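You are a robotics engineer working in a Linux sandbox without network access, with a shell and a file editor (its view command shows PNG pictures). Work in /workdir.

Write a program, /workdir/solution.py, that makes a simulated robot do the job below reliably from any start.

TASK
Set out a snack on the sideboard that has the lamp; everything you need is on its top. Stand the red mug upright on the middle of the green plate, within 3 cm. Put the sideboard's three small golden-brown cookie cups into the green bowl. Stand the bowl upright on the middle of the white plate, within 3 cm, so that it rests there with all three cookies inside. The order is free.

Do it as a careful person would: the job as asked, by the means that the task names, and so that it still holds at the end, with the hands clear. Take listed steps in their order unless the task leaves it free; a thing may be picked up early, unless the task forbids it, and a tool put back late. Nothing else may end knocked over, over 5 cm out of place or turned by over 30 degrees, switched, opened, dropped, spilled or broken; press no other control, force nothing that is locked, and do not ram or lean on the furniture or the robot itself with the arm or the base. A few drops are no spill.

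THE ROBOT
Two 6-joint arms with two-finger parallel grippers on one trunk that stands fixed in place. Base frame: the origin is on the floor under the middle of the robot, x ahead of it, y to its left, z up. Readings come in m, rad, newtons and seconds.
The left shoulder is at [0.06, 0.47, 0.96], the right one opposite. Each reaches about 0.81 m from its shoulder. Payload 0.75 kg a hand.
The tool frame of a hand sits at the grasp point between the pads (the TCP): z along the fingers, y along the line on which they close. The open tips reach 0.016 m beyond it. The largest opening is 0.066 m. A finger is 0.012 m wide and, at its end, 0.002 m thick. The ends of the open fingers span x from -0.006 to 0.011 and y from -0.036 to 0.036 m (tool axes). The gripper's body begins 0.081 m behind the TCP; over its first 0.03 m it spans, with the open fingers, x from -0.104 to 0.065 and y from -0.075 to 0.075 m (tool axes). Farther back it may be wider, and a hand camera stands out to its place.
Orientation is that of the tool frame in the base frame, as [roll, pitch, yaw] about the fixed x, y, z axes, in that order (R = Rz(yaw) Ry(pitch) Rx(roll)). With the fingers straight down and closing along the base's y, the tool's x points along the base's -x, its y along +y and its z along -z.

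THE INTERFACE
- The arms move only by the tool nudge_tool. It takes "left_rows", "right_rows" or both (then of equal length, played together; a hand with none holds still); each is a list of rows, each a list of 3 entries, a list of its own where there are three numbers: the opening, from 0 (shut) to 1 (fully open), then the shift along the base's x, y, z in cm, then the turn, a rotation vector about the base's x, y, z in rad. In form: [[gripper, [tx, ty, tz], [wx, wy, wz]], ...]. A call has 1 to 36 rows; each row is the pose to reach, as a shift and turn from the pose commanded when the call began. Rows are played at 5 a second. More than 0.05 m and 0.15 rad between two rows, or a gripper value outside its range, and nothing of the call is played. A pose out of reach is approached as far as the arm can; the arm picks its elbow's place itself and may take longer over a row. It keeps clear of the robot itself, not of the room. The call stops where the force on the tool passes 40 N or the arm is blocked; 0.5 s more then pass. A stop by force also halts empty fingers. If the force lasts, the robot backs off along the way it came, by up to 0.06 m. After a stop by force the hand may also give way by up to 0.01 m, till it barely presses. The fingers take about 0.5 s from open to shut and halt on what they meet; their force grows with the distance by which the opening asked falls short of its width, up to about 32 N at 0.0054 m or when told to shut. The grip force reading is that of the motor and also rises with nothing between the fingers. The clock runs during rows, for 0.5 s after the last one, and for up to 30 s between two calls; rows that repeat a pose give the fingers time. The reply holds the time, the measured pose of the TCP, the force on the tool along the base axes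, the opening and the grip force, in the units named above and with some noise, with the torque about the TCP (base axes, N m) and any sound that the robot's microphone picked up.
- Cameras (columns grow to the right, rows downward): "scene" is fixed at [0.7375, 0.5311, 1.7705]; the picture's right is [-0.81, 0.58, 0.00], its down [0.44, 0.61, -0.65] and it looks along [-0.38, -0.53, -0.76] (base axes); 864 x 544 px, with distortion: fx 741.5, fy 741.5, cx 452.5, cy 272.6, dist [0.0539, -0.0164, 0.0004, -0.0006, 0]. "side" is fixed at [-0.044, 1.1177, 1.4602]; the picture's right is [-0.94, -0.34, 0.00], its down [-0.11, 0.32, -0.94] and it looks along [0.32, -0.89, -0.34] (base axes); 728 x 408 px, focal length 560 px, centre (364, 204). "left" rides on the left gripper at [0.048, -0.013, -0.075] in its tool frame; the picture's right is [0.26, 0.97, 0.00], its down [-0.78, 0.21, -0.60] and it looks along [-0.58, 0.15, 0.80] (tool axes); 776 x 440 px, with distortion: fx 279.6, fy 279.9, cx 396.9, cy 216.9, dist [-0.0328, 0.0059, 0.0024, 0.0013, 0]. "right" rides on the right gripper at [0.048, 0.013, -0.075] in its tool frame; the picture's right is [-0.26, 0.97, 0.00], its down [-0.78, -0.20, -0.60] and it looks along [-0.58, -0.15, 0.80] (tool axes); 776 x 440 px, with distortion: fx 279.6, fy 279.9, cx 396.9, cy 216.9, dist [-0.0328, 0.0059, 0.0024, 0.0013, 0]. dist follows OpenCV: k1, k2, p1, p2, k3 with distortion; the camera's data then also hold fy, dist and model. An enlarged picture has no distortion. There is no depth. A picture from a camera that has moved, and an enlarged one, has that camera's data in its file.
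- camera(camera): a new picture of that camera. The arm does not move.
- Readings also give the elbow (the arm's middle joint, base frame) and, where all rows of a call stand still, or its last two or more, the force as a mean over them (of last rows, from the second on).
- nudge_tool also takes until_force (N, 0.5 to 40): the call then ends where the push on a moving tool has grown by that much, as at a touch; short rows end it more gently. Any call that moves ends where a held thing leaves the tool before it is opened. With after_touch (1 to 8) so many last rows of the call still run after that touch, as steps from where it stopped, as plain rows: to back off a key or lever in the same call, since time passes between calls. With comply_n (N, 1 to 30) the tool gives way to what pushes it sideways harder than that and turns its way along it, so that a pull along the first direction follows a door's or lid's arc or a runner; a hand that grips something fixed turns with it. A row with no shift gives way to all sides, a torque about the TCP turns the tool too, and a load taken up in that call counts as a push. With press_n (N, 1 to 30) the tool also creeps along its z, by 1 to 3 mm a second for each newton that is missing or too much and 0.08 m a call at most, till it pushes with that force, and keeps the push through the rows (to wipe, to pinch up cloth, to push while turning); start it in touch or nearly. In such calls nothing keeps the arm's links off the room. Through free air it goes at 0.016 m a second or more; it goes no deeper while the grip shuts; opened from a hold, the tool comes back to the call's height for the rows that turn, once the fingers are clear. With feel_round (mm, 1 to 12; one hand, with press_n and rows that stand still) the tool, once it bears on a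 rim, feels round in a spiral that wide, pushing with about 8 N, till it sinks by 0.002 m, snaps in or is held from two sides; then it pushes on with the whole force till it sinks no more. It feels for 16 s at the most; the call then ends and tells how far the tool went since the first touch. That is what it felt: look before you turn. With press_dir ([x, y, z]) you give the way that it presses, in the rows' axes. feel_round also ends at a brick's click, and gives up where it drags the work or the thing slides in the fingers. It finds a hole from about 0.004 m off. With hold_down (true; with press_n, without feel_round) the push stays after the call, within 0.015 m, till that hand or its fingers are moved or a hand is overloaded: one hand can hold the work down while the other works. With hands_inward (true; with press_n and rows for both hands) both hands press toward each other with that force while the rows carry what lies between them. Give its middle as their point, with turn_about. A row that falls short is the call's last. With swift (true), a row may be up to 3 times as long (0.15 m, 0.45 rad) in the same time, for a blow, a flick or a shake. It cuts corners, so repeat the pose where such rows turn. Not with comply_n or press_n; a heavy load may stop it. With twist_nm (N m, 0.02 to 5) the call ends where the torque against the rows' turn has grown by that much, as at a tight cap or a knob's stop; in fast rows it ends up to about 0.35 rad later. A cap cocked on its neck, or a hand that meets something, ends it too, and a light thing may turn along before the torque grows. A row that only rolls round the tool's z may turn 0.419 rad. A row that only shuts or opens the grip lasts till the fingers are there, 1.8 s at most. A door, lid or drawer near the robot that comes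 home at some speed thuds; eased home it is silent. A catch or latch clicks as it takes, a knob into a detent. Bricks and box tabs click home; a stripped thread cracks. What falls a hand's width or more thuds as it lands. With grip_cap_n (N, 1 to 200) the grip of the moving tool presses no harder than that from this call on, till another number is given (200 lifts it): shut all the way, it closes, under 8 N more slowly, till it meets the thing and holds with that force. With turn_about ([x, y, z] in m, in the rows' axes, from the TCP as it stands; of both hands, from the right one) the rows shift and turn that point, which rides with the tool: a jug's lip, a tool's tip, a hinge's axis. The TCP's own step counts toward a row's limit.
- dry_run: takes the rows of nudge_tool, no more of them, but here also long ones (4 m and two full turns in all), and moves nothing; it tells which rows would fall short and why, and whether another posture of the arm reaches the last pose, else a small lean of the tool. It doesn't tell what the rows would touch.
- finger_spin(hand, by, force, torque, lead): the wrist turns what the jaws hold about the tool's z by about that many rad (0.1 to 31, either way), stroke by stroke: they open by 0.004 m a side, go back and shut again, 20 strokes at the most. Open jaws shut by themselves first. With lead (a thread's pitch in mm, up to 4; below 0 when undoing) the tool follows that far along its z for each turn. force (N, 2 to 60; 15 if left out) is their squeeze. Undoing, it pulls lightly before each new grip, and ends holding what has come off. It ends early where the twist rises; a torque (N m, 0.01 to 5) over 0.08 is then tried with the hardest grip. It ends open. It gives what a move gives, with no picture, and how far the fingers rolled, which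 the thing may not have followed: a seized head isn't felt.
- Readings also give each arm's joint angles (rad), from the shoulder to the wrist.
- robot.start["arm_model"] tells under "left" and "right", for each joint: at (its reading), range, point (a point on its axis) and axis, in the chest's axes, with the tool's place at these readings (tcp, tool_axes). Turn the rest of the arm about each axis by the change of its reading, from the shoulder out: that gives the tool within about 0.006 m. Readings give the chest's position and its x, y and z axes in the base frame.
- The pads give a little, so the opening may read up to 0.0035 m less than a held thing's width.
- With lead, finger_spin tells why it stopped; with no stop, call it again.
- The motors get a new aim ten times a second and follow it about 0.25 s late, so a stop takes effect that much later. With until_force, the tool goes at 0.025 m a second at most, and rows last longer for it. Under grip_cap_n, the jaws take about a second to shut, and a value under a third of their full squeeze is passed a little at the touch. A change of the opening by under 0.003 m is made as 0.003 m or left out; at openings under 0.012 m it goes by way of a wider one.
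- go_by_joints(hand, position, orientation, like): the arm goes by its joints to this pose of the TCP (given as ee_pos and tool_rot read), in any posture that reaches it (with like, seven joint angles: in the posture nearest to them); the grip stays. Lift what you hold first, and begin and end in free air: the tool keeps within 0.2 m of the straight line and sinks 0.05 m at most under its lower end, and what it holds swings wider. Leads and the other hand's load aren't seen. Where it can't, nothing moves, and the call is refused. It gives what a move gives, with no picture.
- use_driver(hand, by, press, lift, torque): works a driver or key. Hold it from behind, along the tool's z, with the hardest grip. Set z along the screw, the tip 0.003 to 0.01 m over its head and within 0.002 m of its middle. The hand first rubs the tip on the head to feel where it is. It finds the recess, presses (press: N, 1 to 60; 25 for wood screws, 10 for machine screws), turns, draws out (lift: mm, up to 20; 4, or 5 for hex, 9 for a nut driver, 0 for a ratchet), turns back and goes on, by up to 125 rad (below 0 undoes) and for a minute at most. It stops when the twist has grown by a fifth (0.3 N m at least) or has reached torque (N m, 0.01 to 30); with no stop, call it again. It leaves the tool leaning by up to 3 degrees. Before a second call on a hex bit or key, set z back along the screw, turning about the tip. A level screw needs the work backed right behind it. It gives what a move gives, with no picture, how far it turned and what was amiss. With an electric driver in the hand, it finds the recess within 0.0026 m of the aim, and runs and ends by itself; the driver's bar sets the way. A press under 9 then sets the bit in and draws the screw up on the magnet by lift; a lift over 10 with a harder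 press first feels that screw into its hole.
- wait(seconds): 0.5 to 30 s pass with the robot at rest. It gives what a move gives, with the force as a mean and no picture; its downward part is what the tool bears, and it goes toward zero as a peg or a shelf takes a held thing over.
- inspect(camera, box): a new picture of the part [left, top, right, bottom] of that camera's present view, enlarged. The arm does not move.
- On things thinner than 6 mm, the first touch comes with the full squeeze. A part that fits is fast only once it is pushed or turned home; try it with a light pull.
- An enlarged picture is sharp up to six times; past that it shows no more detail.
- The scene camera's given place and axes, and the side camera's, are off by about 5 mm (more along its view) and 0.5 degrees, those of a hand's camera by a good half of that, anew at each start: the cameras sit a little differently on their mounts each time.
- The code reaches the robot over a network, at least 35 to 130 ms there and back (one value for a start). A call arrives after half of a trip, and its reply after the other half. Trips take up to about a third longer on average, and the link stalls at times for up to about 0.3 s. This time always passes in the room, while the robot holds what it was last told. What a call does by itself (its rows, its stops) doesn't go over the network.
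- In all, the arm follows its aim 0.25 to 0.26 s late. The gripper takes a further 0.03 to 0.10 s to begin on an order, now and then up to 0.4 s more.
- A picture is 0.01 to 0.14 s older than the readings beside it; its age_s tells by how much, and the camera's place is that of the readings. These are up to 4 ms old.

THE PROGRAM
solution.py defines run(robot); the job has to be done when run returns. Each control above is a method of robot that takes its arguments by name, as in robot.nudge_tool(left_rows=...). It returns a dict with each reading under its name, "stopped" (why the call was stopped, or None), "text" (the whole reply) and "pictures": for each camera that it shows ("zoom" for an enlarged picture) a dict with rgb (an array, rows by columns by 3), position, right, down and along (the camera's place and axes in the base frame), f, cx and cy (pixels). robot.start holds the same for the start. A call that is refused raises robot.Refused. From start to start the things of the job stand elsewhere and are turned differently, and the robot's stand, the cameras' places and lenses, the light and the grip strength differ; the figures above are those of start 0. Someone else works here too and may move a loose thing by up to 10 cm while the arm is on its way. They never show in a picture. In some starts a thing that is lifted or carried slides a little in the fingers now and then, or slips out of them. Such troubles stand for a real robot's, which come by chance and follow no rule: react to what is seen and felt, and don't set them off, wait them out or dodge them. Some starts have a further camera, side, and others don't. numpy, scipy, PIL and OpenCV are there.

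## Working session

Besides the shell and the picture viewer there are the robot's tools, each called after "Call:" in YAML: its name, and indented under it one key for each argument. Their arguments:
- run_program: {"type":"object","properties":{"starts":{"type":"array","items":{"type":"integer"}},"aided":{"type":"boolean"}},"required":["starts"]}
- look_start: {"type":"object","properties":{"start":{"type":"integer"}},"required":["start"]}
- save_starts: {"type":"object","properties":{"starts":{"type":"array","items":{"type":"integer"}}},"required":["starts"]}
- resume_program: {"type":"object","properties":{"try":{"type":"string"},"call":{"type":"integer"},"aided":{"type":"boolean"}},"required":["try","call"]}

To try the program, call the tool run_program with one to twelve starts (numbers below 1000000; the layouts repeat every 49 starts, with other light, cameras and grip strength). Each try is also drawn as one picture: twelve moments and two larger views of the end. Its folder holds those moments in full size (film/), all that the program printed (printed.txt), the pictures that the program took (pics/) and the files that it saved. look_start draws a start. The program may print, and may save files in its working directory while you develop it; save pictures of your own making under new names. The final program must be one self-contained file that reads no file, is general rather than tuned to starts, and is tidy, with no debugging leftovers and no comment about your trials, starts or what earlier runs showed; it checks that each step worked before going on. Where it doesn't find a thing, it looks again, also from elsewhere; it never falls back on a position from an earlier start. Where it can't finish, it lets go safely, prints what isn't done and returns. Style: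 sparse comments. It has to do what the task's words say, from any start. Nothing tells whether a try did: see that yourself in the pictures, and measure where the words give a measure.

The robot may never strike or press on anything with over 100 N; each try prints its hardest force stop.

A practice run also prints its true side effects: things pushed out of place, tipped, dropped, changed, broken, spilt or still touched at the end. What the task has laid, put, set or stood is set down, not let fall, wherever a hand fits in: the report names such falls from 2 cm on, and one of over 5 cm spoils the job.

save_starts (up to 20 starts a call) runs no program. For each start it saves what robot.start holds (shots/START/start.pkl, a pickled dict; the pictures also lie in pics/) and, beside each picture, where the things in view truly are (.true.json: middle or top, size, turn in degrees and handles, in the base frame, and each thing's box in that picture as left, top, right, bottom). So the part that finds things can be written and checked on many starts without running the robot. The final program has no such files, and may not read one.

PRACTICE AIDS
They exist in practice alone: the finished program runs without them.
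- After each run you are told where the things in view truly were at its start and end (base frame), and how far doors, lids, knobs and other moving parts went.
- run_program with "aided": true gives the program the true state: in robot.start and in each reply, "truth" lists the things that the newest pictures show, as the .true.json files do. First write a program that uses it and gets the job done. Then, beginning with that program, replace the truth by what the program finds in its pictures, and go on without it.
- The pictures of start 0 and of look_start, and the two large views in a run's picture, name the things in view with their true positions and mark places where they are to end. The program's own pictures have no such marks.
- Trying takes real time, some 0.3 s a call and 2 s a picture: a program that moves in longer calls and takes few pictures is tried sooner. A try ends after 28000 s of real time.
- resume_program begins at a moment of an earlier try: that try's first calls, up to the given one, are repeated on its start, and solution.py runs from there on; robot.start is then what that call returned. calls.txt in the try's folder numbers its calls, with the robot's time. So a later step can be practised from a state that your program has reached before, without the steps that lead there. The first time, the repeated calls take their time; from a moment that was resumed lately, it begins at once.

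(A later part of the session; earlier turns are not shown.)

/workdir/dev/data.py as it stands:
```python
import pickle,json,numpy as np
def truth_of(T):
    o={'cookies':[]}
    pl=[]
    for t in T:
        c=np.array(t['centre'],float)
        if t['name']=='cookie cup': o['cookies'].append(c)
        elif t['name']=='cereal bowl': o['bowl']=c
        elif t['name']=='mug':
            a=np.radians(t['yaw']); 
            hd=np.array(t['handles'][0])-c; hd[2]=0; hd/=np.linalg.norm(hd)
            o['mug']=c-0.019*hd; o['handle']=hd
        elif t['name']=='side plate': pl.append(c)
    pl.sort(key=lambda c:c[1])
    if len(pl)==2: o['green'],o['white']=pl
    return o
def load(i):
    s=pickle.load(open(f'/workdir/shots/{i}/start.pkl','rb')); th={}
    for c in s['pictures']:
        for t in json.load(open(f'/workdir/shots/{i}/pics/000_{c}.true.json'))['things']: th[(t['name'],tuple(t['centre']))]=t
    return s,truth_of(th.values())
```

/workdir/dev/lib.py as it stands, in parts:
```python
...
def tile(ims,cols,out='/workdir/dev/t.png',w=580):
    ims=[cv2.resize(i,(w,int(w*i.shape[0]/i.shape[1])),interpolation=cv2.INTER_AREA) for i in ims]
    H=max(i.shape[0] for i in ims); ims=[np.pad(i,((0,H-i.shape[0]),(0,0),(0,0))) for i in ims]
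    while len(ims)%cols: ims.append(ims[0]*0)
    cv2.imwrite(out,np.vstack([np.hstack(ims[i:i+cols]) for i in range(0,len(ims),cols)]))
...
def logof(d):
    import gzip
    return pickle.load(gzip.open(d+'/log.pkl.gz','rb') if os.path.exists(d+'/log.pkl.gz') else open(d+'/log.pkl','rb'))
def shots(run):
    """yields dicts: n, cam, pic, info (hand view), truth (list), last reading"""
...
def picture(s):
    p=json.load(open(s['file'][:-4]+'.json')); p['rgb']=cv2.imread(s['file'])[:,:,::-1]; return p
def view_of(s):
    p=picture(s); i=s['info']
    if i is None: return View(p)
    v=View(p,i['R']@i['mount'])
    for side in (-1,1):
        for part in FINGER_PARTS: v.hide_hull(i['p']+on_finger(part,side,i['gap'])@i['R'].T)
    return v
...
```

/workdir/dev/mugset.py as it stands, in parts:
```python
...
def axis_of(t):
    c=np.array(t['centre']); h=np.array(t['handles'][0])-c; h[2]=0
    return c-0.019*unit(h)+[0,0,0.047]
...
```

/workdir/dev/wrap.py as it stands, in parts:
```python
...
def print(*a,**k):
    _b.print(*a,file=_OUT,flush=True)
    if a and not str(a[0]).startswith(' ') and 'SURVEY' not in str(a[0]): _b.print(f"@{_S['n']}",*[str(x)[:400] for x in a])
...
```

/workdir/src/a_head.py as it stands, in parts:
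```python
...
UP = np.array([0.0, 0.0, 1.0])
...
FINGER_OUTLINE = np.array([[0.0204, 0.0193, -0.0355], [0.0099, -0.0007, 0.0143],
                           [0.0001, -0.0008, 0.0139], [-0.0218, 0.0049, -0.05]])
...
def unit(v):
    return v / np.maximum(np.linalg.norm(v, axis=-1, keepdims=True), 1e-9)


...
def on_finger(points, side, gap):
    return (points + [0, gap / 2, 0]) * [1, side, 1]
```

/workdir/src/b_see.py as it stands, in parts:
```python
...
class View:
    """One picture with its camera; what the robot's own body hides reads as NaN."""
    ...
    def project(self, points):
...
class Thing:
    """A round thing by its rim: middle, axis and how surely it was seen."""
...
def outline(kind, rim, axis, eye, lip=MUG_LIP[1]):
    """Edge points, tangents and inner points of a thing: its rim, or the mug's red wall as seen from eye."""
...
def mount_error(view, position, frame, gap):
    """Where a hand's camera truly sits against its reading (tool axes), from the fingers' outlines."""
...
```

```bash
cd /workdir && python3 dev/score.py 023; awk '/^1[0-9][0-9] SURVEY/{f=1} f' runs/023_start87/log.txt | cut -c1-200 | head -120
```

```text
023_start85 mug 13 t0 axis 7 | cereal bowl 7 t1 | cookies 19/-6 28/2 35/10
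023_start86 mug 8 t0 axis 14 | cereal bowl 6 t1 | cookies 18/-6 28/4 34/9
023_start87 mug 9 t0 axis 16 | cereal bowl 3 t1 | cookies 18/-6 27/4 34/9
023_start88 mug 9 t0 axis 10 | cereal bowl 9 t1 | cookies 18/-6 27/5 34/9
023_start98 mug 4 t0 axis 22 | cereal bowl 13 t1 | cookies 21/-4 23/-4 34/9
023_start99 mug 19 t0 axis 1 | cereal bowl 6 t1 | cookies 30/0 19/-5 30/0
023_start100 mug 7 t0 axis 12 | cereal bowl 3 t1 | cookies 18/-6 27/5 33/8
023_start101 mug 9 t0 axis 12 | cereal bowl 1 t1 | cookies 17/-6 30/6 32/7
023_start102 mug 8 t0 axis 11 | cereal bowl 5 t1 | cookies 18/-5 28/3 34/9
023_start103 mug 9 t0 axis 10 | cereal bowl 0 t1 | cookies 28/4 19/-4 31/6
023_start104 mug 11 t0 axis 8 | cereal bowl 6 t1 | cookies 30/3 19/-5 31/7
023_start105 mug 7 t0 axis 12 | cereal bowl 1 t1 | cookies 29/5 18/-4 31/6
124 SURVEY bias[-20 21] bowl[556 174 974] tr1.00 tl1 e[-1 4 -1]/1 | mug[309 -69 994] tr0.93 tl1 e[-2 7 0]/0 | green[548 -29 919] tr1.00 tl1 e[-2 6 0]/0 | white[558 173 920] tr1.00 tl2 e[-2 3 0]/1
   125 178s r mv[250 -94 1046] e[2 -5 -3] F[-6 -11 -4] g29.0
  126 look mug[314 -87 987] tr0.81 tl0 e[3 -11 -7]/0 mt0.77 handle[-0 -100] v0.21
   127 181s r mv[269 -88 1006] e[-2 2 3] F[-3 2 14] g28.8
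  128 look mug[317 -84 988] tr0.59 tl0 e[5 -10 -6]/0 mt0.77 handle[-13 -99] v0.47
      ~129 mug [330 -70 948] tilt 0 d29
   129 184s r mv[287 -62 975] e[6 5 28] F[-8 -16 19] g29.3
Looking again: something is in the way of the right hand.
   130 185s r mv[293 -57 1040] e[2 2 -5] F[0 -1 -10] g29.0
   131 192s r mv[275 -617 1090] e[-1 0 -1] F[-8 6 -10] g29.0
  133 fit bowl[556 174 974] -> bowl[557 174 974] tr1.00 tl1 e[-0 4 -1]/1
  134 fit mug[330 -45 994] -> mug[331 -45 994] tr0.89 tl0 e[-2 6 0]/0
  135 fit green[548 -28 919] -> green[549 -30 919] tr1.00 tl1 e[-1 5 0]/0
  136 fit white[560 172 920] -> white[559 173 920] tr0.99 tl2 e[-1 3 0]/1
136 SURVEY bias[-19 21] bowl[557 174 974] tr1.00 tl1 e[-0 4 -1]/1 | mug[331 -45 994] tr0.89 tl0 e[-2 6 0]/0 | green[549 -30 919] tr1.00 tl1 e[-1 5 0]/0 | white[559 173 920] tr0.99 tl2 e[-1 3 0]/1
   137 202s r mv[272 -69 1046] e[-2 -4 -6] F[-5 -13 -4] g29.0
  138 look mug[334 -62 987] tr0.82 tl0 e[1 -11 -7]/0 mt0.82 handle[-26 -97] v0.18
   139 205s r mv[290 -63 1007] e[-1 1 3] F[-2 1 12] g28.8
  140 look mug[337 -61 990] tr0.70 tl0 e[4 -10 -4]/0 mt0.82 handle[-26 -97] v0.39
      ~141 mug [344 -49 948] tilt 0 d24
   141 209s r mv[307 -39 976] e[7 3 21] F[-8 -12 13] g29.3
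Looking again: something is in the way of the right hand.
   142 210s r mv[314 -36 1040] e[0 2 -1] F[-0 -1 -10] g29.0
   143 217s r mv[275 -617 1090] e[-1 1 -1] F[-8 8 -10] g29.0
  145 fit bowl[556 172 974] -> bowl[558 165 974] tr1.00 tl1 e[1 -5 -1]/1
  146 fit mug[350 -35 994] -> mug[350 -33 994] tr0.91 tl0 e[0 -2 0]/0
  147 fit green[552 -40 919] -> green[550 -38 919] tr1.00 tl1 e[0 -3 0]/0
  148 fit white[560 164 920] -> white[561 165 920] tr0.99 tl2 e[1 -5 0]/1
148 SURVEY bias[-17 13] bowl[558 165 974] tr1.00 tl1 e[1 -5 -1]/1 | mug[350 -33 994] tr0.91 tl0 e[0 -2 0]/0 | green[550 -38 919] tr1.00 tl1 e[0 -3 0]/0 | white[561 165 920] tr0.99 tl2 e[1 -5 0]/1
   149 227s r mv[291 -55 1047] e[-2 -3 -5] F[-6 -14 -4] g29.0
  150 look mug[352 -42 987] tr0.83 tl0 e[2 -11 -7]/0 mt0.82 handle[-0 -0] v0.10
   151 230s r mv[308 -41 1007] e[-0 -1 2] F[-2 -2 10] g28.8
  152 look mug[355 -39 989] tr0.69 tl0 e[3 -9 -6]/0 mt0.82 handle[-38 -92] v0.25
      ~153 mug [360 -24 948] tilt 0 d28
   153 234s r mv[325 -17 975] e[3 3 27] F[-14 -19 16] g29.0
Looking again: something is in the way of the right hand.
   154 235s r mv[328 -14 1040] e[3 3 -8] F[-2 -2 -9] g29.0
   155 242s r mv[275 -617 1090] e[-1 0 3] F[-9 7 -12] g29.0
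  157 fit bowl[558 165 974] -> bowl[560 157 974] tr1.00 tl1 e[3 -13 -1]/1
  158 fit mug[370 -20 994] -> mug[370 -17 994] tr0.90 tl0 e[2 -11 0]/0
  159 fit green[552 -48 919] -> green[552 -46 919] tr1.00 tl1 e[2 -11 0]/0
  160 fit white[560 156 920] -> white[563 157 920] tr1.00 tl2 e[3 -13 0]/1
160 SURVEY bias[-16 5] bowl[560 157 974] tr1.00 tl1 e[3 -13 -1]/1 | mug[370 -17 994] tr0.90 tl0 e[2 -11 0]/0 | green[552 -46 919] tr1.00 tl1 e[2 -11 0]/0 | white[563 157 920] tr1.00 tl2 e[3 -13 0]/1
   161 252s r mv[312 -37 1048] e[-2 -3 -7] F[-7 -14 -4] g29.0
  162 look mug[370 -17 988] tr0.78 tl0 e[2 -11 -6]/0 mt0.83 handle[-0 -0] v0.07
   163 255s r mv[327 -15 1008] e[0 -0 -1] F[-10 -14 -3] g29.0
  164 look mug[361 -18 995] tr0.77 tl0 e[-8 -12 1]/0 mt0.83 handle[-50 -87] v0.12
   165 258s r mv[317 -17 1015] e[-0 1 1] F[10 15 0] g29.0
  166 look mug[374 -17 989] tr0.73 tl0 e[5 -11 -5]/0 mt0.83 handle[-50 -87] v0.24
   167 260s r mv[330 -15 1009] e[1 -1 -2] F[-8 -14 -4] g29.0
  168 look mug[374 -16 990] tr0.73 tl0 e[5 -10 -4]/0 mt0.83 handle[-50 -87] v0.35
   169 263s r mv[345 7 977] e[1 -1 2] F[-8 -13 1] g29.1
  170 grip (0, 200) g9.1 f32.2 at[347 7 978]
      ~171 mug [363 -20 962] tilt 6 d16
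   171 266s r mv[347 7 991] e[2 2 3] F[-0 -1 -13] g7.8
  172 tracked mug[375 -16 1006] tr0.79 tl5 e[2 -13 -3]/6 drop -1 bottom 10 slide -2 axis [-4 -7]
      ~173 mug [391 -30 981] tilt 6 d35
   173 268s r mv[378 3 1012] e[0 -2 1] F[-11 -17 -9] g7.8
  174 tracked mug[403 -25 1026] tr0.80 tl5 e[2 -12 -2]/6 drop -1 bottom 29 slide -2 axis [-5 -6]
      ~175 mug [421 -33 979] tilt 5 d30
   175 270s r mv[409 -1 1011] e[2 -0 -1] F[-14 -18 -9] g7.8
  176 tracked mug[434 -29 1023] tr0.81 tl4 e[2 -11 -3]/5 drop -1 bottom 27 slide -2 axis [-4 -6]
      ~177 mug [450 -38 980] tilt 5 d29
   177 272s r mv[439 -5 1011] e[1 -1 0] F[-15 -17 -9] g7.8
  178 tracked mug[463 -33 1024] tr0.82 tl4 e[1 -11 -3]/5 drop -1 bottom 28 slide -1 axis [-5 -6]
      ~179 mug [478 -43 980] tilt 6 d28
   179 274s r mv[470 -9 1012] e[-1 -1 -0] F[-17 -18 -10] g7.8
  180 tracked mug[491 -39 1024] tr0.74 tl4 e[0 -11 -3]/6 drop -1 bottom 28 slide -1 axis [-4 -5]
      ~181 mug [509 -48 975] tilt 5 d31
   181 277s r mv[501 -13 1007] e[1 -0 -1] F[-12 -13 -5] g7.8
  182 tracked mug[523 -43 1019] tr0.77 tl4 e[1 -9 -3]/5 drop -1 bottom 23 slide -1 axis [-6 -5]
      ~183 mug [539 -52 969] tilt 6 d31
   183 279s r mv[532 -17 998] e[2 0 2] F[-22 -21 -10] g7.8
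  184 tracked mug[553 -48 1013] tr0.78 tl5 e[1 -10 -3]/6 drop -1 bottom 16 slide -1 axis [-6 -6]
  185 fit mug[553 -48 1017] -> mug[549 -52 1017] tr0.96 tl6 e[-4 -13 1]/6
  185 fit green[552 -46 919] -> green[552 -46 919] tr0.99 tl1 e[2 -11 0]/0
  held guess foot[559 -43 924] used foot[558 -47 924] plate[552 -46 919]
   186 281s r mv[533 -11 1001] e[1 -2 -0] F[-17 -17 -6] g7.8
      ~187 mug [540 -46 963] tilt 7 d6
   187 282s r mv[534 -13 993] e[-0 1 1] F[2 2 4] g7.8
  192 lower [968 7] True at[534 -9 986]
  193 grip (0.42,) g27.9 f0.4 at[533 -10 983]
   194 289s r mv[508 -32 1033] e[2 1 0] F[19 19 3] g27.7
  handle [-71 -71 0]
   195 297s r mv[275 -617 1090] e[-1 0 5] F[-8 6 -10] g27.7
  197 fit bowl[560 157 974] -> bowl[560 157 974] tr1.00 tl1 e[3 -13 -1]/1
  198 fit mug[545 -25 1000] -> mug[548 -30 1000] tr0.93 tl1 e[2 -11 -1]/0
  199 fit green[552 -48 919] -> green[552 -46 919] tr1.00 tl1 e[2 -11 0]/0
  200 fit white[560 156 920] -> white[563 157 920] tr1.00 tl2 e[3 -13 0]/1
200 SURVEY bias[-16 5] bowl[560 157 974] tr1.00 tl1 e[3 -13 -1]/1 | mug[548 -30 1000] tr0.93 tl1 e[2 -11 -1]/0 | green[552 -46 919] tr1.00 tl1 e[2 -11 0]/0 | white[563 157 920] tr1.00 tl2 e[3 -13 0]/1
END 200 calls 297s real 464
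```

```bash
cd /workdir && grep -nE "content|Looking|SURVEY|grip|Not done|bowl \[" runs/023_start99/log.txt | cut -c1-170 | head -90
```

```text
7:7 SURVEY bias[0 0] bowl[420 1 968] tr0.99 tl0 e[-10 1 -0]/0 | mug[386 -142 994] tr0.97 tl1 e[-10 -2 0]/0 | green[590 -184 919] tr1.00 tl1 e[-10 1 0]/0 | white[600 21 92
12:9 SURVEY cookies cookie[374 219 924] tr1.00 tl0 e[-13 -6 0]/0 | cookie[383 128 924] tr1.00 tl0 e[-11 -5 0]/0 | cookie[451 118 924] tr1.00 tl0 e[-14 -3 -1]/0
19:  16 grip (0, 4) g42.2 f2.8 at[457 114 928]
33:  27 grip (0.88,) g58.5 f0.1 at[424 8 936]
38:  31 content 148 filled 1
45:  38 grip (0, 4) g43.3 f4.9 at[394 135 928]
60:  48 grip (0.88,) g58.5 f0.0 at[459 4 948]
65:  52 content 272 filled 2
72:  59 grip (0, 4) g43.7 f3.0 at[385 226 926]
86:  70 grip (0.88,) g57.4 f0.0 at[412 -30 948]
91:  74 content 410 filled 3
97:80 SURVEY bias[6 2] bowl[422 1 968] tr0.99 tl0 e[-4 3 -0]/0 | mug[391 -140 994] tr0.98 tl1 e[-5 -0 0]/0 | green[595 -183 919] tr1.00 tl1 e[-5 2 0]/0 | white[605 23 920
106:  89 grip (0, 200) g9.9 f23.0 at[439 66 952]
108:      ~90 cereal bowl [427 2 948] tilt 19 d15
113:      ~91 cereal bowl [425 0 940] tilt 11 d8
117:  100 grip (0.42,) g27.7 f0.0 at[438 67 955]
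119:Looking again: the bowl slid in the fingers.
126:108 SURVEY bias[5 2] bowl[419 -2 968] tr0.99 tl0 e[-4 3 -0]/0 | mug[391 -140 994] tr0.97 tl1 e[-5 -0 0]/0 | green[595 -183 919] tr1.00 tl1 e[-5 2 0]/0 | white[605 22 
129:  110 content 413 filled 3
136:  117 grip (0, 200) g9.5 f23.1 at[437 63 954]
138:      ~118 cereal bowl [426 -11 971] tilt 1 d37
143:      ~119 cereal bowl [468 -5 969] tilt 1 d42
148:      ~120 cereal bowl [517 -6 974] tilt 3 d49
153:      ~121 cereal bowl [562 3 980] tilt 5 d46
158:      ~122 cereal bowl [607 14 983] tilt 10 d46
166:      ~124 cereal bowl [609 26 968] tilt 7 d19
171:      ~125 cereal bowl [608 28 954] tilt 7 d14
176:      ~131 cereal bowl [611 23 941] tilt 1 d6
178:  131 grip (0.42,) g27.7 f0.2 at[558 81 949]
184:  135 content 310 filled 2
190:141 SURVEY bias[5 2] bowl[605 27 974] tr0.98 tl1 e[-5 2 -1]/1 | mug[391 -140 994] tr0.97 tl1 e[-5 -0 0]/0 | green[595 -183 919] tr1.00 tl0 e[-5 2 0]/0 | white[605 21 
196:  147 grip (0, 200) g7.2 f23.1 at[376 -119 974]
227:  168 grip (0.42,) g28.1 f0.5 at[570 -151 983]
235:175 SURVEY bias[5 1] bowl[605 26 974] tr0.98 tl1 e[-5 1 -1]/1 | mug[584 -164 1000] tr1.00 tl1 e[-4 -1 -1]/0 | green[595 -184 919] tr1.00 tl0 e[-5 1 0]/0 | white[606 2
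241:  181 grip (0, 200) g7.2 f22.8 at[575 -136 984]
256:  193 grip (0.42,) g27.7 f0.0 at[594 -158 981]
264:200 SURVEY bias[6 -0] bowl[605 25 974] tr0.98 tl1 e[-5 0 -1]/1 | mug[603 -189 1000] tr0.98 tl1 e[-4 -2 -1]/0 | green[596 -185 919] tr1.00 tl1 e[-4 0 0]/0 | white[606 
271:  207 grip (0, 200) g7.2 f22.9 at[594 -158 981]
286:  219 grip (0.42,) g28.1 f0.1 at[588 -156 977]
294:226 SURVEY bias[6 -1] bowl[606 24 974] tr0.99 tl1 e[-4 -1 -1]/1 | mug[598 -188 1000] tr0.99 tl1 e[-3 -3 -1]/0 | green[596 -186 919] tr1.00 tl1 e[-4 -1 0]/0 | white[60
311:241 SURVEY cookies 
317:247 SURVEY bias[6 -1] bowl[606 24 974] tr0.98 tl1 e[-4 -1 -1]/1 | mug[598 -188 1000] tr0.98 tl1 e[-3 -3 -1]/0 | green[596 -186 919] tr1.00 tl1 e[-4 -1 0]/0 | white[60
318:Not done: the three cookies in the bowl.
```

```bash
cd /workdir && ls runs/023_start87/pics | grep right | head -30; ls dev | head -100; sed -n 1,40p dev/t41.py
```

```text
000_right.json
000_right.png
151_right.json
151_right.png
153_right.json
153_right.png
164_right.json
164_right.png
167_right.json
167_right.png
178_right.json
178_right.png
181_right.json
181_right.png
192_right.json
192_right.png
195_right.json
195_right.png
197_right.json
197_right.png
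199_right.json
199_right.png
203_right.json
203_right.png
205_right.json
205_right.png
208_right.json
208_right.png
210_right.json
210_right.png
an1.py
an2.py
ck.pkl
ck.py
data.py
dbg.py
depth.pkl
exp_hop.py
exp_mug.py
exp_resume.py
exp_slide.py
gaps.py
held.pkl
heldset.pkl
heldset.py
kin.py
lib.py
mugscene.pkl
mugscene.py
mugset.pkl
mugset.py
ov.py
reg.py
s0.png
s1.png
score.py
sheet.py
show.py
slides.py
src_015
src_018
t.png
t1.py
t10.py
t11.py
t12.py
t13.py
t14.py
t15.py
t16.py
t17.py
t18.py
t19.py
t2.png
t2.py
t20.py
t21.py
t22.py
t23.py
t24.py
t25.py
t26.py
t27.py
t28.py
t29.py
t3.py
t30.py
t31.py
t32.py
t33.py
t34.py
t35.py
t36.py
t37.py
t38.py
t39.py
t4.py
t40.pkl
t40.py
t41.py
t42.py
t43.py
t44.py
t45.py
t5.py
t50.py
t6.py
t7.py
t8.py
t9.py
t_cam.py
t_geo.py
t_mount.py
t_mount2.py
t_mount3.py
t_mug.py
t_scene.py
tile.py
wrap.py
from lib import *
import lib
from multiprocessing import Pool
D=pickle.load(open('heldset.pkl','rb'))
np.set_printoptions(precision=2)
def feat(v,k): v.maps.clear()
V=sys.argv[1:]
def one(s):
    i=s['info']; v=View(picture(s),i['R']@i['mount']); g=Thing('mug',*s['g']); o=[]
    for k in V:
        feat(v,k); h=find_held(v,g,i['p'])
        o.append([h.trust,np.degrees(h.tilt)-s['tilt'],((g.rim-i['p'])@g.axis-(h.rim-i['p'])@h.axis)*1000,((g.middle-h.middle)[2]-s['drop'])*1000])
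    return o
R=np.array(Pool(2).map(one,D)); pickle.dump(R,open('t40.pkl','wb'))
over=np.array(['start79' in s['run'] for s in D]); slid=np.array([s['drop']>0.012 for s in D])
for j,k in enumerate(V):
    for nm,m in (('norm',~over&~slid),('slid',slid),('over',over&~slid)):
        a=R[m,j]; print(k,nm,m.sum(),'trust',np.percentile(a[:,0],[0,5,50]),'tilt',np.percentile(a[:,1],[0,5,50,95,100]).round(0),'slide',np.percentile(a[:,2],[0,5,50,95,100]).round(0),'drop',np.percentile(a[:,3],[0,5,50,95,100]).round(0))
```

```bash
cd /workdir && cat dev/lib.py dev/mugset.py dev/t32.py; cat dev/t_mount3.py | head -60
```

```text
import sys,glob,warnings
warnings.simplefilter('ignore')
src=''.join(open(f).read() for f in sorted(glob.glob('/workdir/src/*.py')))
exec(compile(src,'sol','exec'),globals())
from data import load,truth_of
np.set_printoptions(precision=1,suppress=True,linewidth=220)
def pose(r,h): return np.array(r[h+'_ee_pos']), Rotation.from_euler('xyz',r[h+'_tool_rot']).as_matrix()
def draw(im,view,t,col=(255,255,0)):
    out=spokes(60)@turn(unit(np.cross(UP,t.axis))*t.tilt).T
    uv=view.project(outline(t.kind,t.rim,t.axis,view.origin)[0])
    cv2.polylines(im,[(uv*16).astype(np.int32)],True,col,1,cv2.LINE_AA,4)
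def tile(ims,cols,out='/workdir/dev/t.png',w=580):
    ims=[cv2.resize(i,(w,int(w*i.shape[0]/i.shape[1])),interpolation=cv2.INTER_AREA) for i in ims]
    H=max(i.shape[0] for i in ims); ims=[np.pad(i,((0,H-i.shape[0]),(0,0),(0,0))) for i in ims]
    while len(ims)%cols: ims.append(ims[0]*0)
    cv2.imwrite(out,np.vstack([np.hstack(ims[i:i+cols]) for i in range(0,len(ims),cols)]))
import pickle,json,os
def logof(d):
    import gzip
    return pickle.load(gzip.open(d+'/log.pkl.gz','rb') if os.path.exists(d+'/log.pkl.gz') else open(d+'/log.pkl','rb'))
def shots(run):
    """yields dicts: n, cam, pic, info (hand view), truth (list), last reading"""
    d=glob.glob(f'/workdir/runs/{run}*')[0] if not str(run).startswith('/') else run
    L=logof(d); files=[f for f in sorted(glob.glob(d+'/pics/*.png'),key=lambda f:int(os.path.basename(f).split('_')[0])) if not os.path.basename(f).startswith('000')]
    k=0; last=None; out=[]
    for j,(n,name,kw,r) in enumerate(L):
        if name=='nudge_tool': last=r
        if name in('camera','inspect'):
            f=files[k]; k+=1
            info=L[j+1][3] if j+1<len(L) and L[j+1][1]=='view' else None
            out.append(dict(n=n,cam=kw['camera'],file=f,info=info,truth=r.get('truth'),last=last,run=os.path.basename(d),fits=[e[3] for e in L if e[1]=='fit' and e[0]==n]))
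    return out
def picture(s):
    p=json.load(open(s['file'][:-4]+'.json')); p['rgb']=cv2.imread(s['file'])[:,:,::-1]; return p
def view_of(s):
    p=picture(s); i=s['info']
    if i is None: return View(p)
    v=View(p,i['R']@i['mount'])
    for side in (-1,1):
        for part in FINGER_PARTS: v.hide_hull(i['p']+on_finger(part,side,i['gap'])@i['R'].T)
    return v
def bgr(s,txt=''):
    im=cv2.imread(s['file']); cv2.putText(im,f"{s['run'][:3]}:{s['n']} {txt}",(5,25),0,0.8,(0,255,255),2); return im
def true_things(s,name):
    return [t for t in s['truth'] if t['name']==name]

def view_for(s,f):
    v=View(picture(s)); v.origin=f['origin']; v.hidden=np.unpackbits(f['hidden'])[:v.hidden.size].reshape(v.hidden.shape).copy(); return v
from lib import *
def axis_of(t):
    c=np.array(t['centre']); h=np.array(t['handles'][0])-c; h[2]=0
    return c-0.019*unit(h)+[0,0,0.047]
def build():
    D=[]
    for d in sorted(glob.glob('/workdir/runs/0*')):
        k=int(os.path.basename(d)[:3])
        if k<9 or k in(11,): continue
        try: S=shots(d)
        except Exception as e: print(d,e); continue
        bad=0
        for s in S:
            if s['cam']!='right' or not s['info'] or s['info']['load'] or not s['truth']: continue
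            m=true_things(s,'mug'); f=[f for f in s['fits'] if f['kind']=='mug' and not f['levelled']]
            if not m or not f or m[0]['tilt']>14: continue
            f=f[0]; bad+=f['out'] is None
            if bad>3 and f['out'] is None: continue
            s=dict(s); s['fit']={k:v for k,v in f.items() if k!='hidden'}; s['true']=axis_of(m[0]); s['tilt']=m[0]['tilt']; s['handle']=unit((np.array(m[0]['handles'][0])-m[0]['centre'])*[1,1,0]); s['fits']=s['truth']=s['last']=None
            D.append(s)
    pickle.dump(D,open('mugset.pkl','wb')); print(len(D),sum(s['fit']['out'] is None for s in D))
if __name__=='__main__': build()
from lib import *
import time
from multiprocessing import Pool
D=pickle.load(open('mugset.pkl','rb'))
np.set_printoptions(precision=2)
def one(i):
    s=D[i]; v=view_of(s); f=s['fit']; rng=np.random.default_rng(i)
    g=f['guess']+(heading(rng.uniform(0,7))*0.08 if f['within']>0.1 else 0)
    t0=time.process_time(); t=best_fit(v,Thing('mug',g),f['within']); t0=time.process_time()-t0
    return None if t is None else [t.trust,*(t.rim-s['true'])*1000,np.degrees(t.tilt),t0]
sel=list(range(len(D)))
R=Pool(2).map(one,sel)
for i,r in zip(sel,R):
    if r is None or r[0]<0.68 or np.hypot(r[1],r[2])>21: print(i,D[i]['run'],D[i]['n'],D[i]['fit']['within'],D[i]['tilt'],r and np.array(r))
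a=np.array([r for r in R if r]); print(len(sel),len(a),np.percentile(a[:,0],[0,2,5,10,25,50]),a[:,1:].mean(0),a[:,1:].std(0))
from lib import *
import lib
from scipy.sparse import lil_matrix
D=[]
for i in range(0,40):
    s,T=load(i)
    for h in ('left','right'):
        p,R=pose(s,h)
        if h=='right' and p[1]<-0.3: continue
        D.append((View(s['pictures'][h]),p,R,s[h+'_finger_gap']))
O=np.array([[0.0148, 0.0241, -0.0355], [0.0051, 0, 0.0155], [-0.0041, 0, 0.0155], [-0.016, 0.0, -0.05]])
lib.FINGER_OUTLINE[:]=O
SH=np.array([mount_error(v,p,R,g)[0] for v,p,R,g in D])
def pts(O,gap):
    P=[];Tn=[];I=[]
    for side in (-1,1):
        c=on_finger(O,side,gap)
        for a,b,sh in ((1,0,np.linspace(0.06,0.8,14)),(1,2,np.linspace(0.25,0.75,5)),(2,3,np.linspace(0.06,0.9,14))):
            P.append(c[a]+sh[:,None]*(c[b]-c[a])); Tn.append(np.tile(unit(c[b]-c[a]),(len(sh),1))); I.append(np.tile(c.mean(0),(len(sh),1)))
    return [np.concatenate(x) for x in (P,Tn,I)]
O0=O.copy()
for width in (12,8,4,3):
    ED=[]
    for (v,p,R,g),s in zip(D,SH):
        P,Tn,I=pts(O,g); P=p+(P-s)@R.T; I=p+(I-s)@R.T; uv=v.project(P)
        n=unit(v.project(P+0.001*Tn@R.T)-uv)[:,::-1]*[1,-1]; n*=np.sign(np.sum(n*(uv-v.project(I)),1))[:,None]
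        st=np.arange(-width-2,width+2.01,0.5); pr=v.read_pixels('finger',uv[:,None]+st[:,None]*n[:,None]); f=np.nan_to_num(pr[:,:-8]-pr[:,8:]); b=f.argmax(1)
        ED.append((uv+st[4:-4][b][:,None]*n,n,f.max(1)>0.5))
    def res(x):
        O=x[:12].reshape(4,3); S=x[12:].reshape(-1,3); out=[]
        for (v,p,R,g),s,(e,n,ok) in zip(D,S,ED):
            r=np.sum((v.project(p+(pts(O,g)[0]-s)@R.T)-e)*n,1)*ok
            out.append(np.r_[0.5*np.sign(r)*np.sqrt(np.log1p(r*r)),s/0.003])
        return np.r_[np.concatenate(out),((O-O0)/[[.02,.02,.001],[.02,.02,.002],[.02,.02,.002],[.02,.02,.001]]).ravel()]
    sp=lil_matrix((69*len(D)+12,12+3*len(D))); sp[:,:12]=1
    for k in range(len(D)): sp[69*k:69*k+69,12+3*k:15+3*k]=1
    r=least_squares(res,np.r_[O.ravel(),SH.ravel()],jac_sparsity=sp,x_scale=0.001,max_nfev=30)
    O=r.x[:12].reshape(4,3); SH=r.x[12:].reshape(-1,3)
    print(r.cost,O.ravel()*1000,SH.mean(0)*1000,SH.std(0)*1000)
```

```bash
cd /workdir/dev && cat > t51.py <<'E'
from lib import *
S=[s for s in shots('023_start87') if s['cam']=='right']
ims=[]
for s in S:
    if s['n'] not in (126,128,140,168): continue
    i=s['info']; v=view_of(s); im=cv2.imread(s['file'])
    f=s['fits'][0]; t=Thing('mug',*f['out'][:2])
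    for p in v.project(outline('mug',t.rim,t.axis,v.origin)[0]): cv2.circle(im,tuple(p.astype(int)),1,(0,255,0),-1)
    for side in(-1,1):
        cv2.polylines(im,[v.project(i['p']+on_finger(FINGER_OUTLINE,side,i['gap'])@i['R'].T).astype(np.int32)],False,(255,255,0),1)
    print(s['n'],'mount',i['mount']*1000,i['mt'],'now',[np.round(x*k,2) for x,k in zip(mount_error(View(picture(s)),i['p'],i['R'],i['gap']),(1000,100))], 'fit',t.rim*1000,t.axis*100,'p',i['p']*1000)
    ims.append(im)
tile(ims,2,w=776)
E
python3 t51.py
```

```text
126 mount [-3.2  0.   7.2] 0.7727272727272727 now [array([-3.2,  0. ,  7.2]), np.float64(77.27)] fit [313.6 -86.5 987. ] [ 4.7  2.2 99.9] p [ 251.6  -99.  1043.3]
128 mount [-3.2  0.   7.2] 0.7727272727272727 now [array([-4.2, -0.5,  9. ]), np.float64(68.18)] fit [317.2 -83.6 987.9] [ 2.7  1.8 99.9] p [ 266.8  -85.8 1008.9]
140 mount [-3.   0.1  6.6] 0.8181818181818182 now [array([-3.8,  0. ,  8.6]), np.float64(68.18)] fit [337.2 -60.8 989.5] [  2.6   0.8 100. ] p [ 288.5  -62.8 1009.1]
168 mount [-2.8 -0.   5.9] 0.8333333333333334 now [array([-4. , -0.6,  8.9]), np.float64(63.64)] fit [373.9 -16.  989.7] [ 4.  -1.3 99.9] p [ 330.8  -16.2 1006.9]
```

View /workdir/dev/t.png

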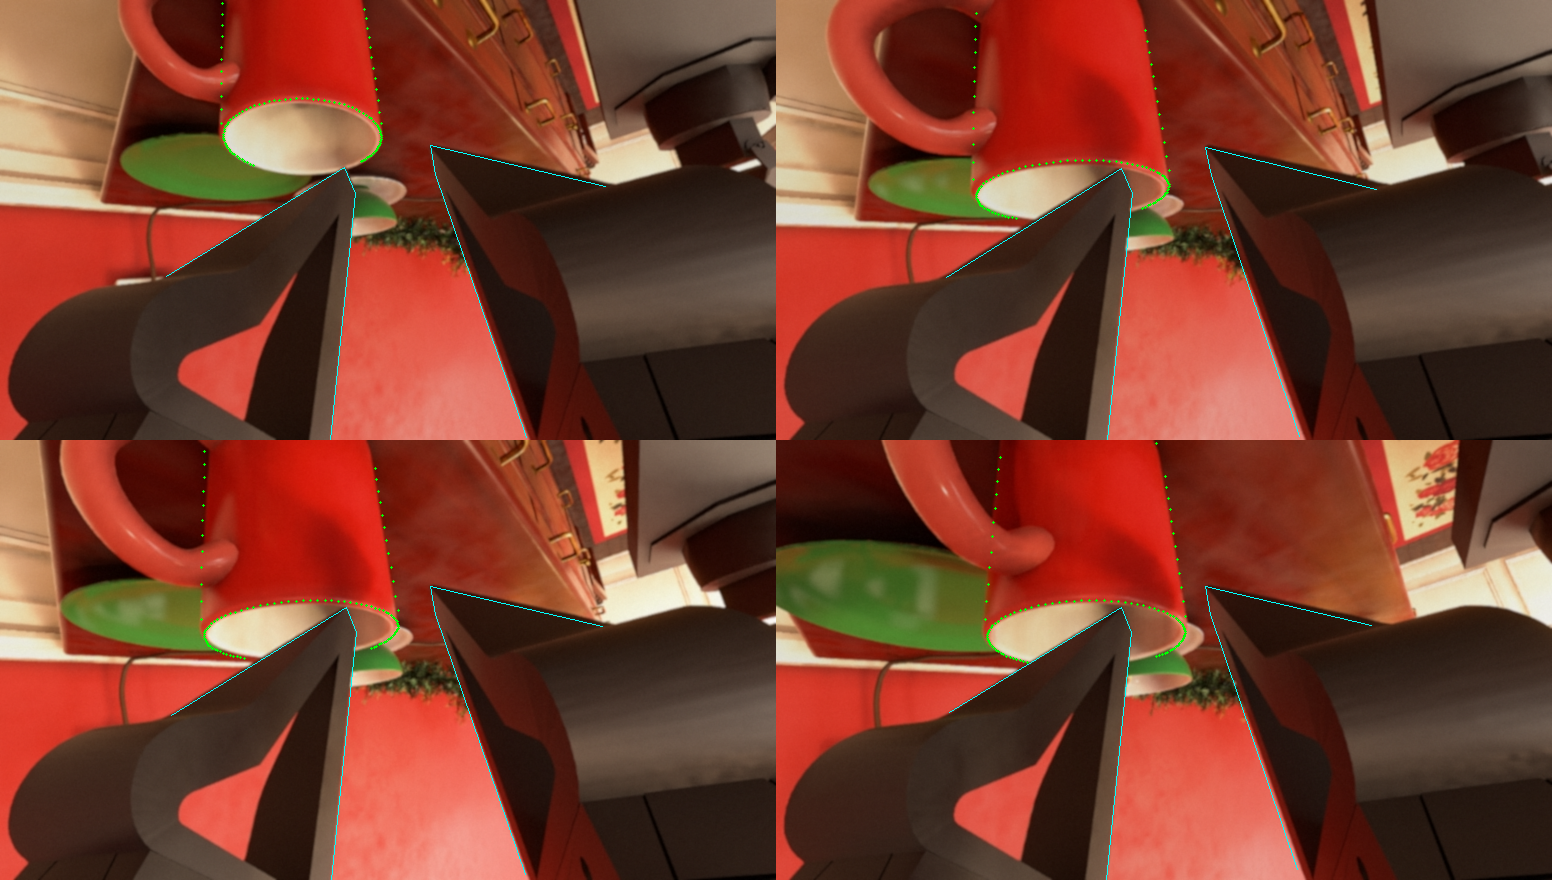

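```bash
cd /workdir/dev && cat > t52.py <<'E'
from lib import *
from mugset import axis_of
rows=[]
for d in sorted(glob.glob('/workdir/runs/0*')):
    k=int(os.path.basename(d)[:3])
    if k<int(sys.argv[1]): continue
    try: L=logof(d)
    except Exception: continue
    for i,(n,name,kw,r) in enumerate(L):
        if name=='took' and r['kind']=='mug':
            cam=[x for x in L[:i] if x[1]=='camera'][-1]; nud=[x for x in L[:i] if x[1]=='nudge_tool']
            def mug(r):
                m=[t for t in r.get('truth',[]) if t['name']=='mug']; return axis_of(m[0]) if m else None
            a,b,c=mug(cam[3]),mug(nud[-2][3]),mug(nud[-1][3])
            if a is None or b is None or c is None: continue
            R=r['R']; h=unit(R[:,2]*[1,1,0]); s=np.cross(UP,h); B=np.array([h,s,UP])
            mt=[x for x in L[:i] if x[1]=='view'][-1][3]
            rows.append((np.arccos(-R[2,2]),os.path.basename(d),B@(b-a)*1000,B@(c-b)*1000,B@(r['rim']-r['p'])*1000,nud[-1][3]['right_finger_gap']*1000,mt['mount']*1000))
for r in sorted(rows,key=lambda r:r[0]): print(f"{r[0]:.2f}",*r[1:5],f"{r[5]:.1f}",r[6])
E
python3 t52.py 18
```

```text
0.35 022_start5 [0. 0. 0.] [-1.8 -0.9  1. ] [ -2.2 -36.1  16.3] 6.3 [-4.   1.   3.2]
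0.35 023_start103 [0. 0. 0.] [-1.6  0.4  2. ] [ -2.4 -37.   15.6] 6.0 [-5.6  2.4  5.9]
0.35 023_start100 [0. 0. 0.] [ 1.4 -1.4  2. ] [ -3.6 -36.9  15.8] 5.3 [ 0.8  1.6 -2.4]
0.36 018_start81 [0. 0. 0.] [2.2 2.  1. ] [ -2.5 -38.4  14.9] 5.5 [-5.1 -0.7  7.2]
0.36 023_start88 [0. 0. 0.] [ 1.3 -1.1  1. ] [ -2.9 -35.2  17.2] 5.8 [ 3.9 -1.3 -3.6]
0.37 022_start84 [0. 0. 0.] [ 4.7 -1.7  1. ] [ -3.1 -35.9  16.6] 4.2 [-4.5 -1.8  2.7]
0.37 023_start105 [0. 0. 0.] [ 0.5 -0.4  1. ] [ -3.4 -35.6  15.9] 5.7 [ 1.   2.8 -2.4]
0.38 022_start64 [0. 0. 0.] [ 0.2 -0.3  1. ] [ -3.3 -36.2  17.3] 6.7 [-2.  -1.4  0.7]
0.39 023_start101 [0. 0. 0.] [-0.6 -3.6  6. ] [ -0.2 -34.3  18.2] 6.7 [ 4.4 -1.7 -1.5]
0.39 018_start76 [0. 0. 0.] [-0.6  0.8  1. ] [ -3.1 -35.9  15.5] 6.4 [-1.7 -3.3  5.1]
0.39 019_start15 [0. 0. 0.] [0. 0. 1.] [ -2.4 -36.   14.7] 6.5 [0.1 1.4 5.6]
0.39 019_start66 [0. 0. 0.] [-1.  -0.4  1. ] [ -2.3 -36.5  16.6] 6.6 [-1.3 -0.  -0.7]
0.40 019_start76 [0. 0. 0.] [-0.6  0.8  2. ] [ -2.  -36.6  17.6] 6.9 [-1.8 -3.2  5.8]
0.40 018_start75 [0. 0. 0.] [0.8 0.6 1. ] [ -3.1 -35.3  15.9] 6.3 [ 2.   2.9 -0.9]
0.40 018_start72 [0. 0. 0.] [ 4.  -1.6  3. ] [ -2.7 -35.5  14.3] 4.6 [ 0.  -1.4  3.8]
0.40 022_start72 [0. 0. 0.] [2.3 0.3 2. ] [ -2.6 -37.1  16.3] 5.2 [-0.4 -1.4  3.7]
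0.40 018_start80 [0. 0. 0.] [ 0.6 -0.8  1. ] [ -3.2 -36.   14.7] 6.4 [ 3.2 -1.3 -2.2]
0.41 019_start76 [0. 0. 0.] [-0.8 -0.6  1. ] [ -2.1 -35.5  15.9] 6.9 [-1.8 -3.2  5.8]
0.41 018_start73 [0. 0. 0.] [ 3.9 -1.7  3. ] [ -3.6 -36.5  14.1] 5.1 [ 0.3 -0.2  3. ]
0.42 023_start86 [0. 0. 0.] [-0.5  2.2  2. ] [ -3.3 -36.6  16.5] 6.3 [-3.1 -1.8  4.4]
0.43 022_start83 [0. 0. 0.] [10.9 -0.3  1. ] [ -7.8 -34.8   6.3] 5.7 [-1.1 -0.6  3.7]
0.45 018_start71 [0. 0. 0.] [0.4 1.  1. ] [ -2.  -36.2  13.8] 5.3 [-8. -2.  7.]
0.45 023_start99 [0. 0. 0.] [-0.6  0.4  2. ] [ -2.6 -38.   15.5] 7.2 [ 3.4 -3.   1.2]
0.46 018_start77 [0. 0. 0.] [ 1.1 -0.7  1. ] [ -2.9 -36.   15.6] 7.0 [-1.  -3.2  1.8]
0.46 022_start82 [0. 0. 0.] [4.2 0.3 1. ] [ -4.1 -35.7  15.3] 6.5 [-2.7 -0.6  5.8]
0.46 019_start79 [0. 0. 0.] [ 3.9 -3.5  1. ] [ -3.4 -35.6  17.2] 5.8 [ 2.3 -1.8 -0.7]
0.46 022_start79 [0. 0. 0.] [ 0.5 -0.4  1. ] [ -1.7 -37.3  17.7] 7.2 [ 2.8 -1.3 -1.4]
0.46 019_start79 [0. 0. 0.] [ 6.4 -0.6  1. ] [ -2.2 -37.6  15.6] 7.0 [ 1.4 -2.2  1.8]
0.46 019_start79 [0. 0. 0.] [-0.3 -1.3  1. ] [ -2.8 -36.9  15.8] 7.2 [ 2.3 -1.8 -0.7]
0.47 022_start65 [0. 0. 0.] [ 2.3 -0.9  1. ] [ -0.9 -36.4  17. ] 5.4 [-3.4 -2.1  7.2]
0.47 018_start74 [0. 0. 0.] [ 1.3 -1.   1. ] [ -1.  -35.7  17.8] 7.2 [-3.8 -0.1  5.5]
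0.47 023_start99 [0. 0. 0.] [-0.9 -1.9  2. ] [ -3.9 -34.8  15.2] 7.2 [ 3.4 -3.   1.2]
0.47 023_start99 [0. 0. 0.] [ 1.  -0.5  0. ] [ -4.  -36.   12.9] 7.2 [ 3.4 -3.   1.2]
0.47 023_start98 [0. 0. 0.] [-1.6 -1.3  2. ] [ -2.  -36.1  18.5] 7.0 [ 0.3 -0.  -0.5]
0.47 022_start36 [0. 0. 0.] [0.1 1.4 2. ] [ -3.2 -37.5  16.4] 5.7 [-3.1 -1.3  0.4]
0.48 021_start79 [0. 0. 0.] [ 4.7 -3.   1. ] [ -1.4 -37.6  18.4] 7.4 [ 0.1 -2.8  5.6]
0.48 019_start15 [0. 0. 0.] [1.1 0.4 0. ] [ -3.8 -36.   12.8] 6.5 [0.1 1.4 5.6]
0.49 023_start85 [0. 0. 0.] [ 5.1 -1.5  1. ] [ -5.4 -34.6  10.8] 5.3 [-5.1 -4.4  7.3]
0.50 023_start102 [0. 0. 0.] [0.4 2.2 1. ] [ -1.8 -38.4  17. ] 7.4 [-2.6  0.4  0. ]
0.51 019_start79 [0. 0. 0.] [10.8 -3.6  1. ] [ -6.7 -36.   11.9] 6.2 [ 2.3 -1.8 -0.7]
0.52 019_start79 [0. 0. 0.] [ 3. -2.  1.] [ -2.6 -36.4  16.7] 5.8 [ 2.3 -1.8 -0.7]
0.55 019_start79 [0. 0. 0.] [ 7.9 -1.8  2. ] [ -3.8 -37.1   9.1] 4.8 [ 2.3 -1.8 -0.7]
0.58 023_start104 [0. 0. 0.] [ 4.8 -3.4  1. ] [ -5.2 -34.1  14.4] 7.3 [-4.9 -1.9  3. ]
0.66 023_start87 [0. 0. 0.] [-3.7  0.1  1. ] [ -3.5 -35.   11.5] 9.1 [-2.8 -0.   5.9]
0.70 020_start70 [0. 0. 0.] [-1.7  1.9  1. ] [ -4.9 -34.9  10.1] 10.4 [-3.  -1.4  3.4]
0.71 018_start78 [0. 0. 0.] [ 1.8 -1.1  1. ] [ -2.8 -34.9  12.4] 8.4 [-4.5 -0.2  3.7]
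0.71 022_start78 [0. 0. 0.] [-0.4  0.5  1. ] [ -3.  -35.6  13. ] 8.6 [-4.2  0.1  2.6]
0.72 019_start63 [0. 0. 0.] [0.  1.6 2. ] [ -3.1 -36.5  12.6] 8.9 [-3.1 -1.1  2.6]
0.72 022_start29 [0. 0. 0.] [1.7 1.1 1. ] [ -4.2 -34.4  12.4] 8.8 [-2.5 -3.6  1.2]
0.73 018_start70 [0. 0. 0.] [-1.1  4.3  3. ] [ -3.  -39.2  10.6] 7.8 [-2.7 -0.7  2.4]
0.74 022_start70 [-0.9  1.   1. ] [-1.4  3.   1. ] [ -4.  -37.2   8.9] 10.4 [-2.9 -1.3  3.1]
0.75 019_start70 [-0.4  0.5  1. ] [-0.1  1.7  1. ] [ -7.  -35.8   9.3] 9.6 [-2.1 -0.5 -0.3]
0.76 018_start70 [0. 0. 0.] [6.7 1.4 1. ] [ -3.1 -35.9  13. ] 10.7 [-7.7 -3.  14.9]
```

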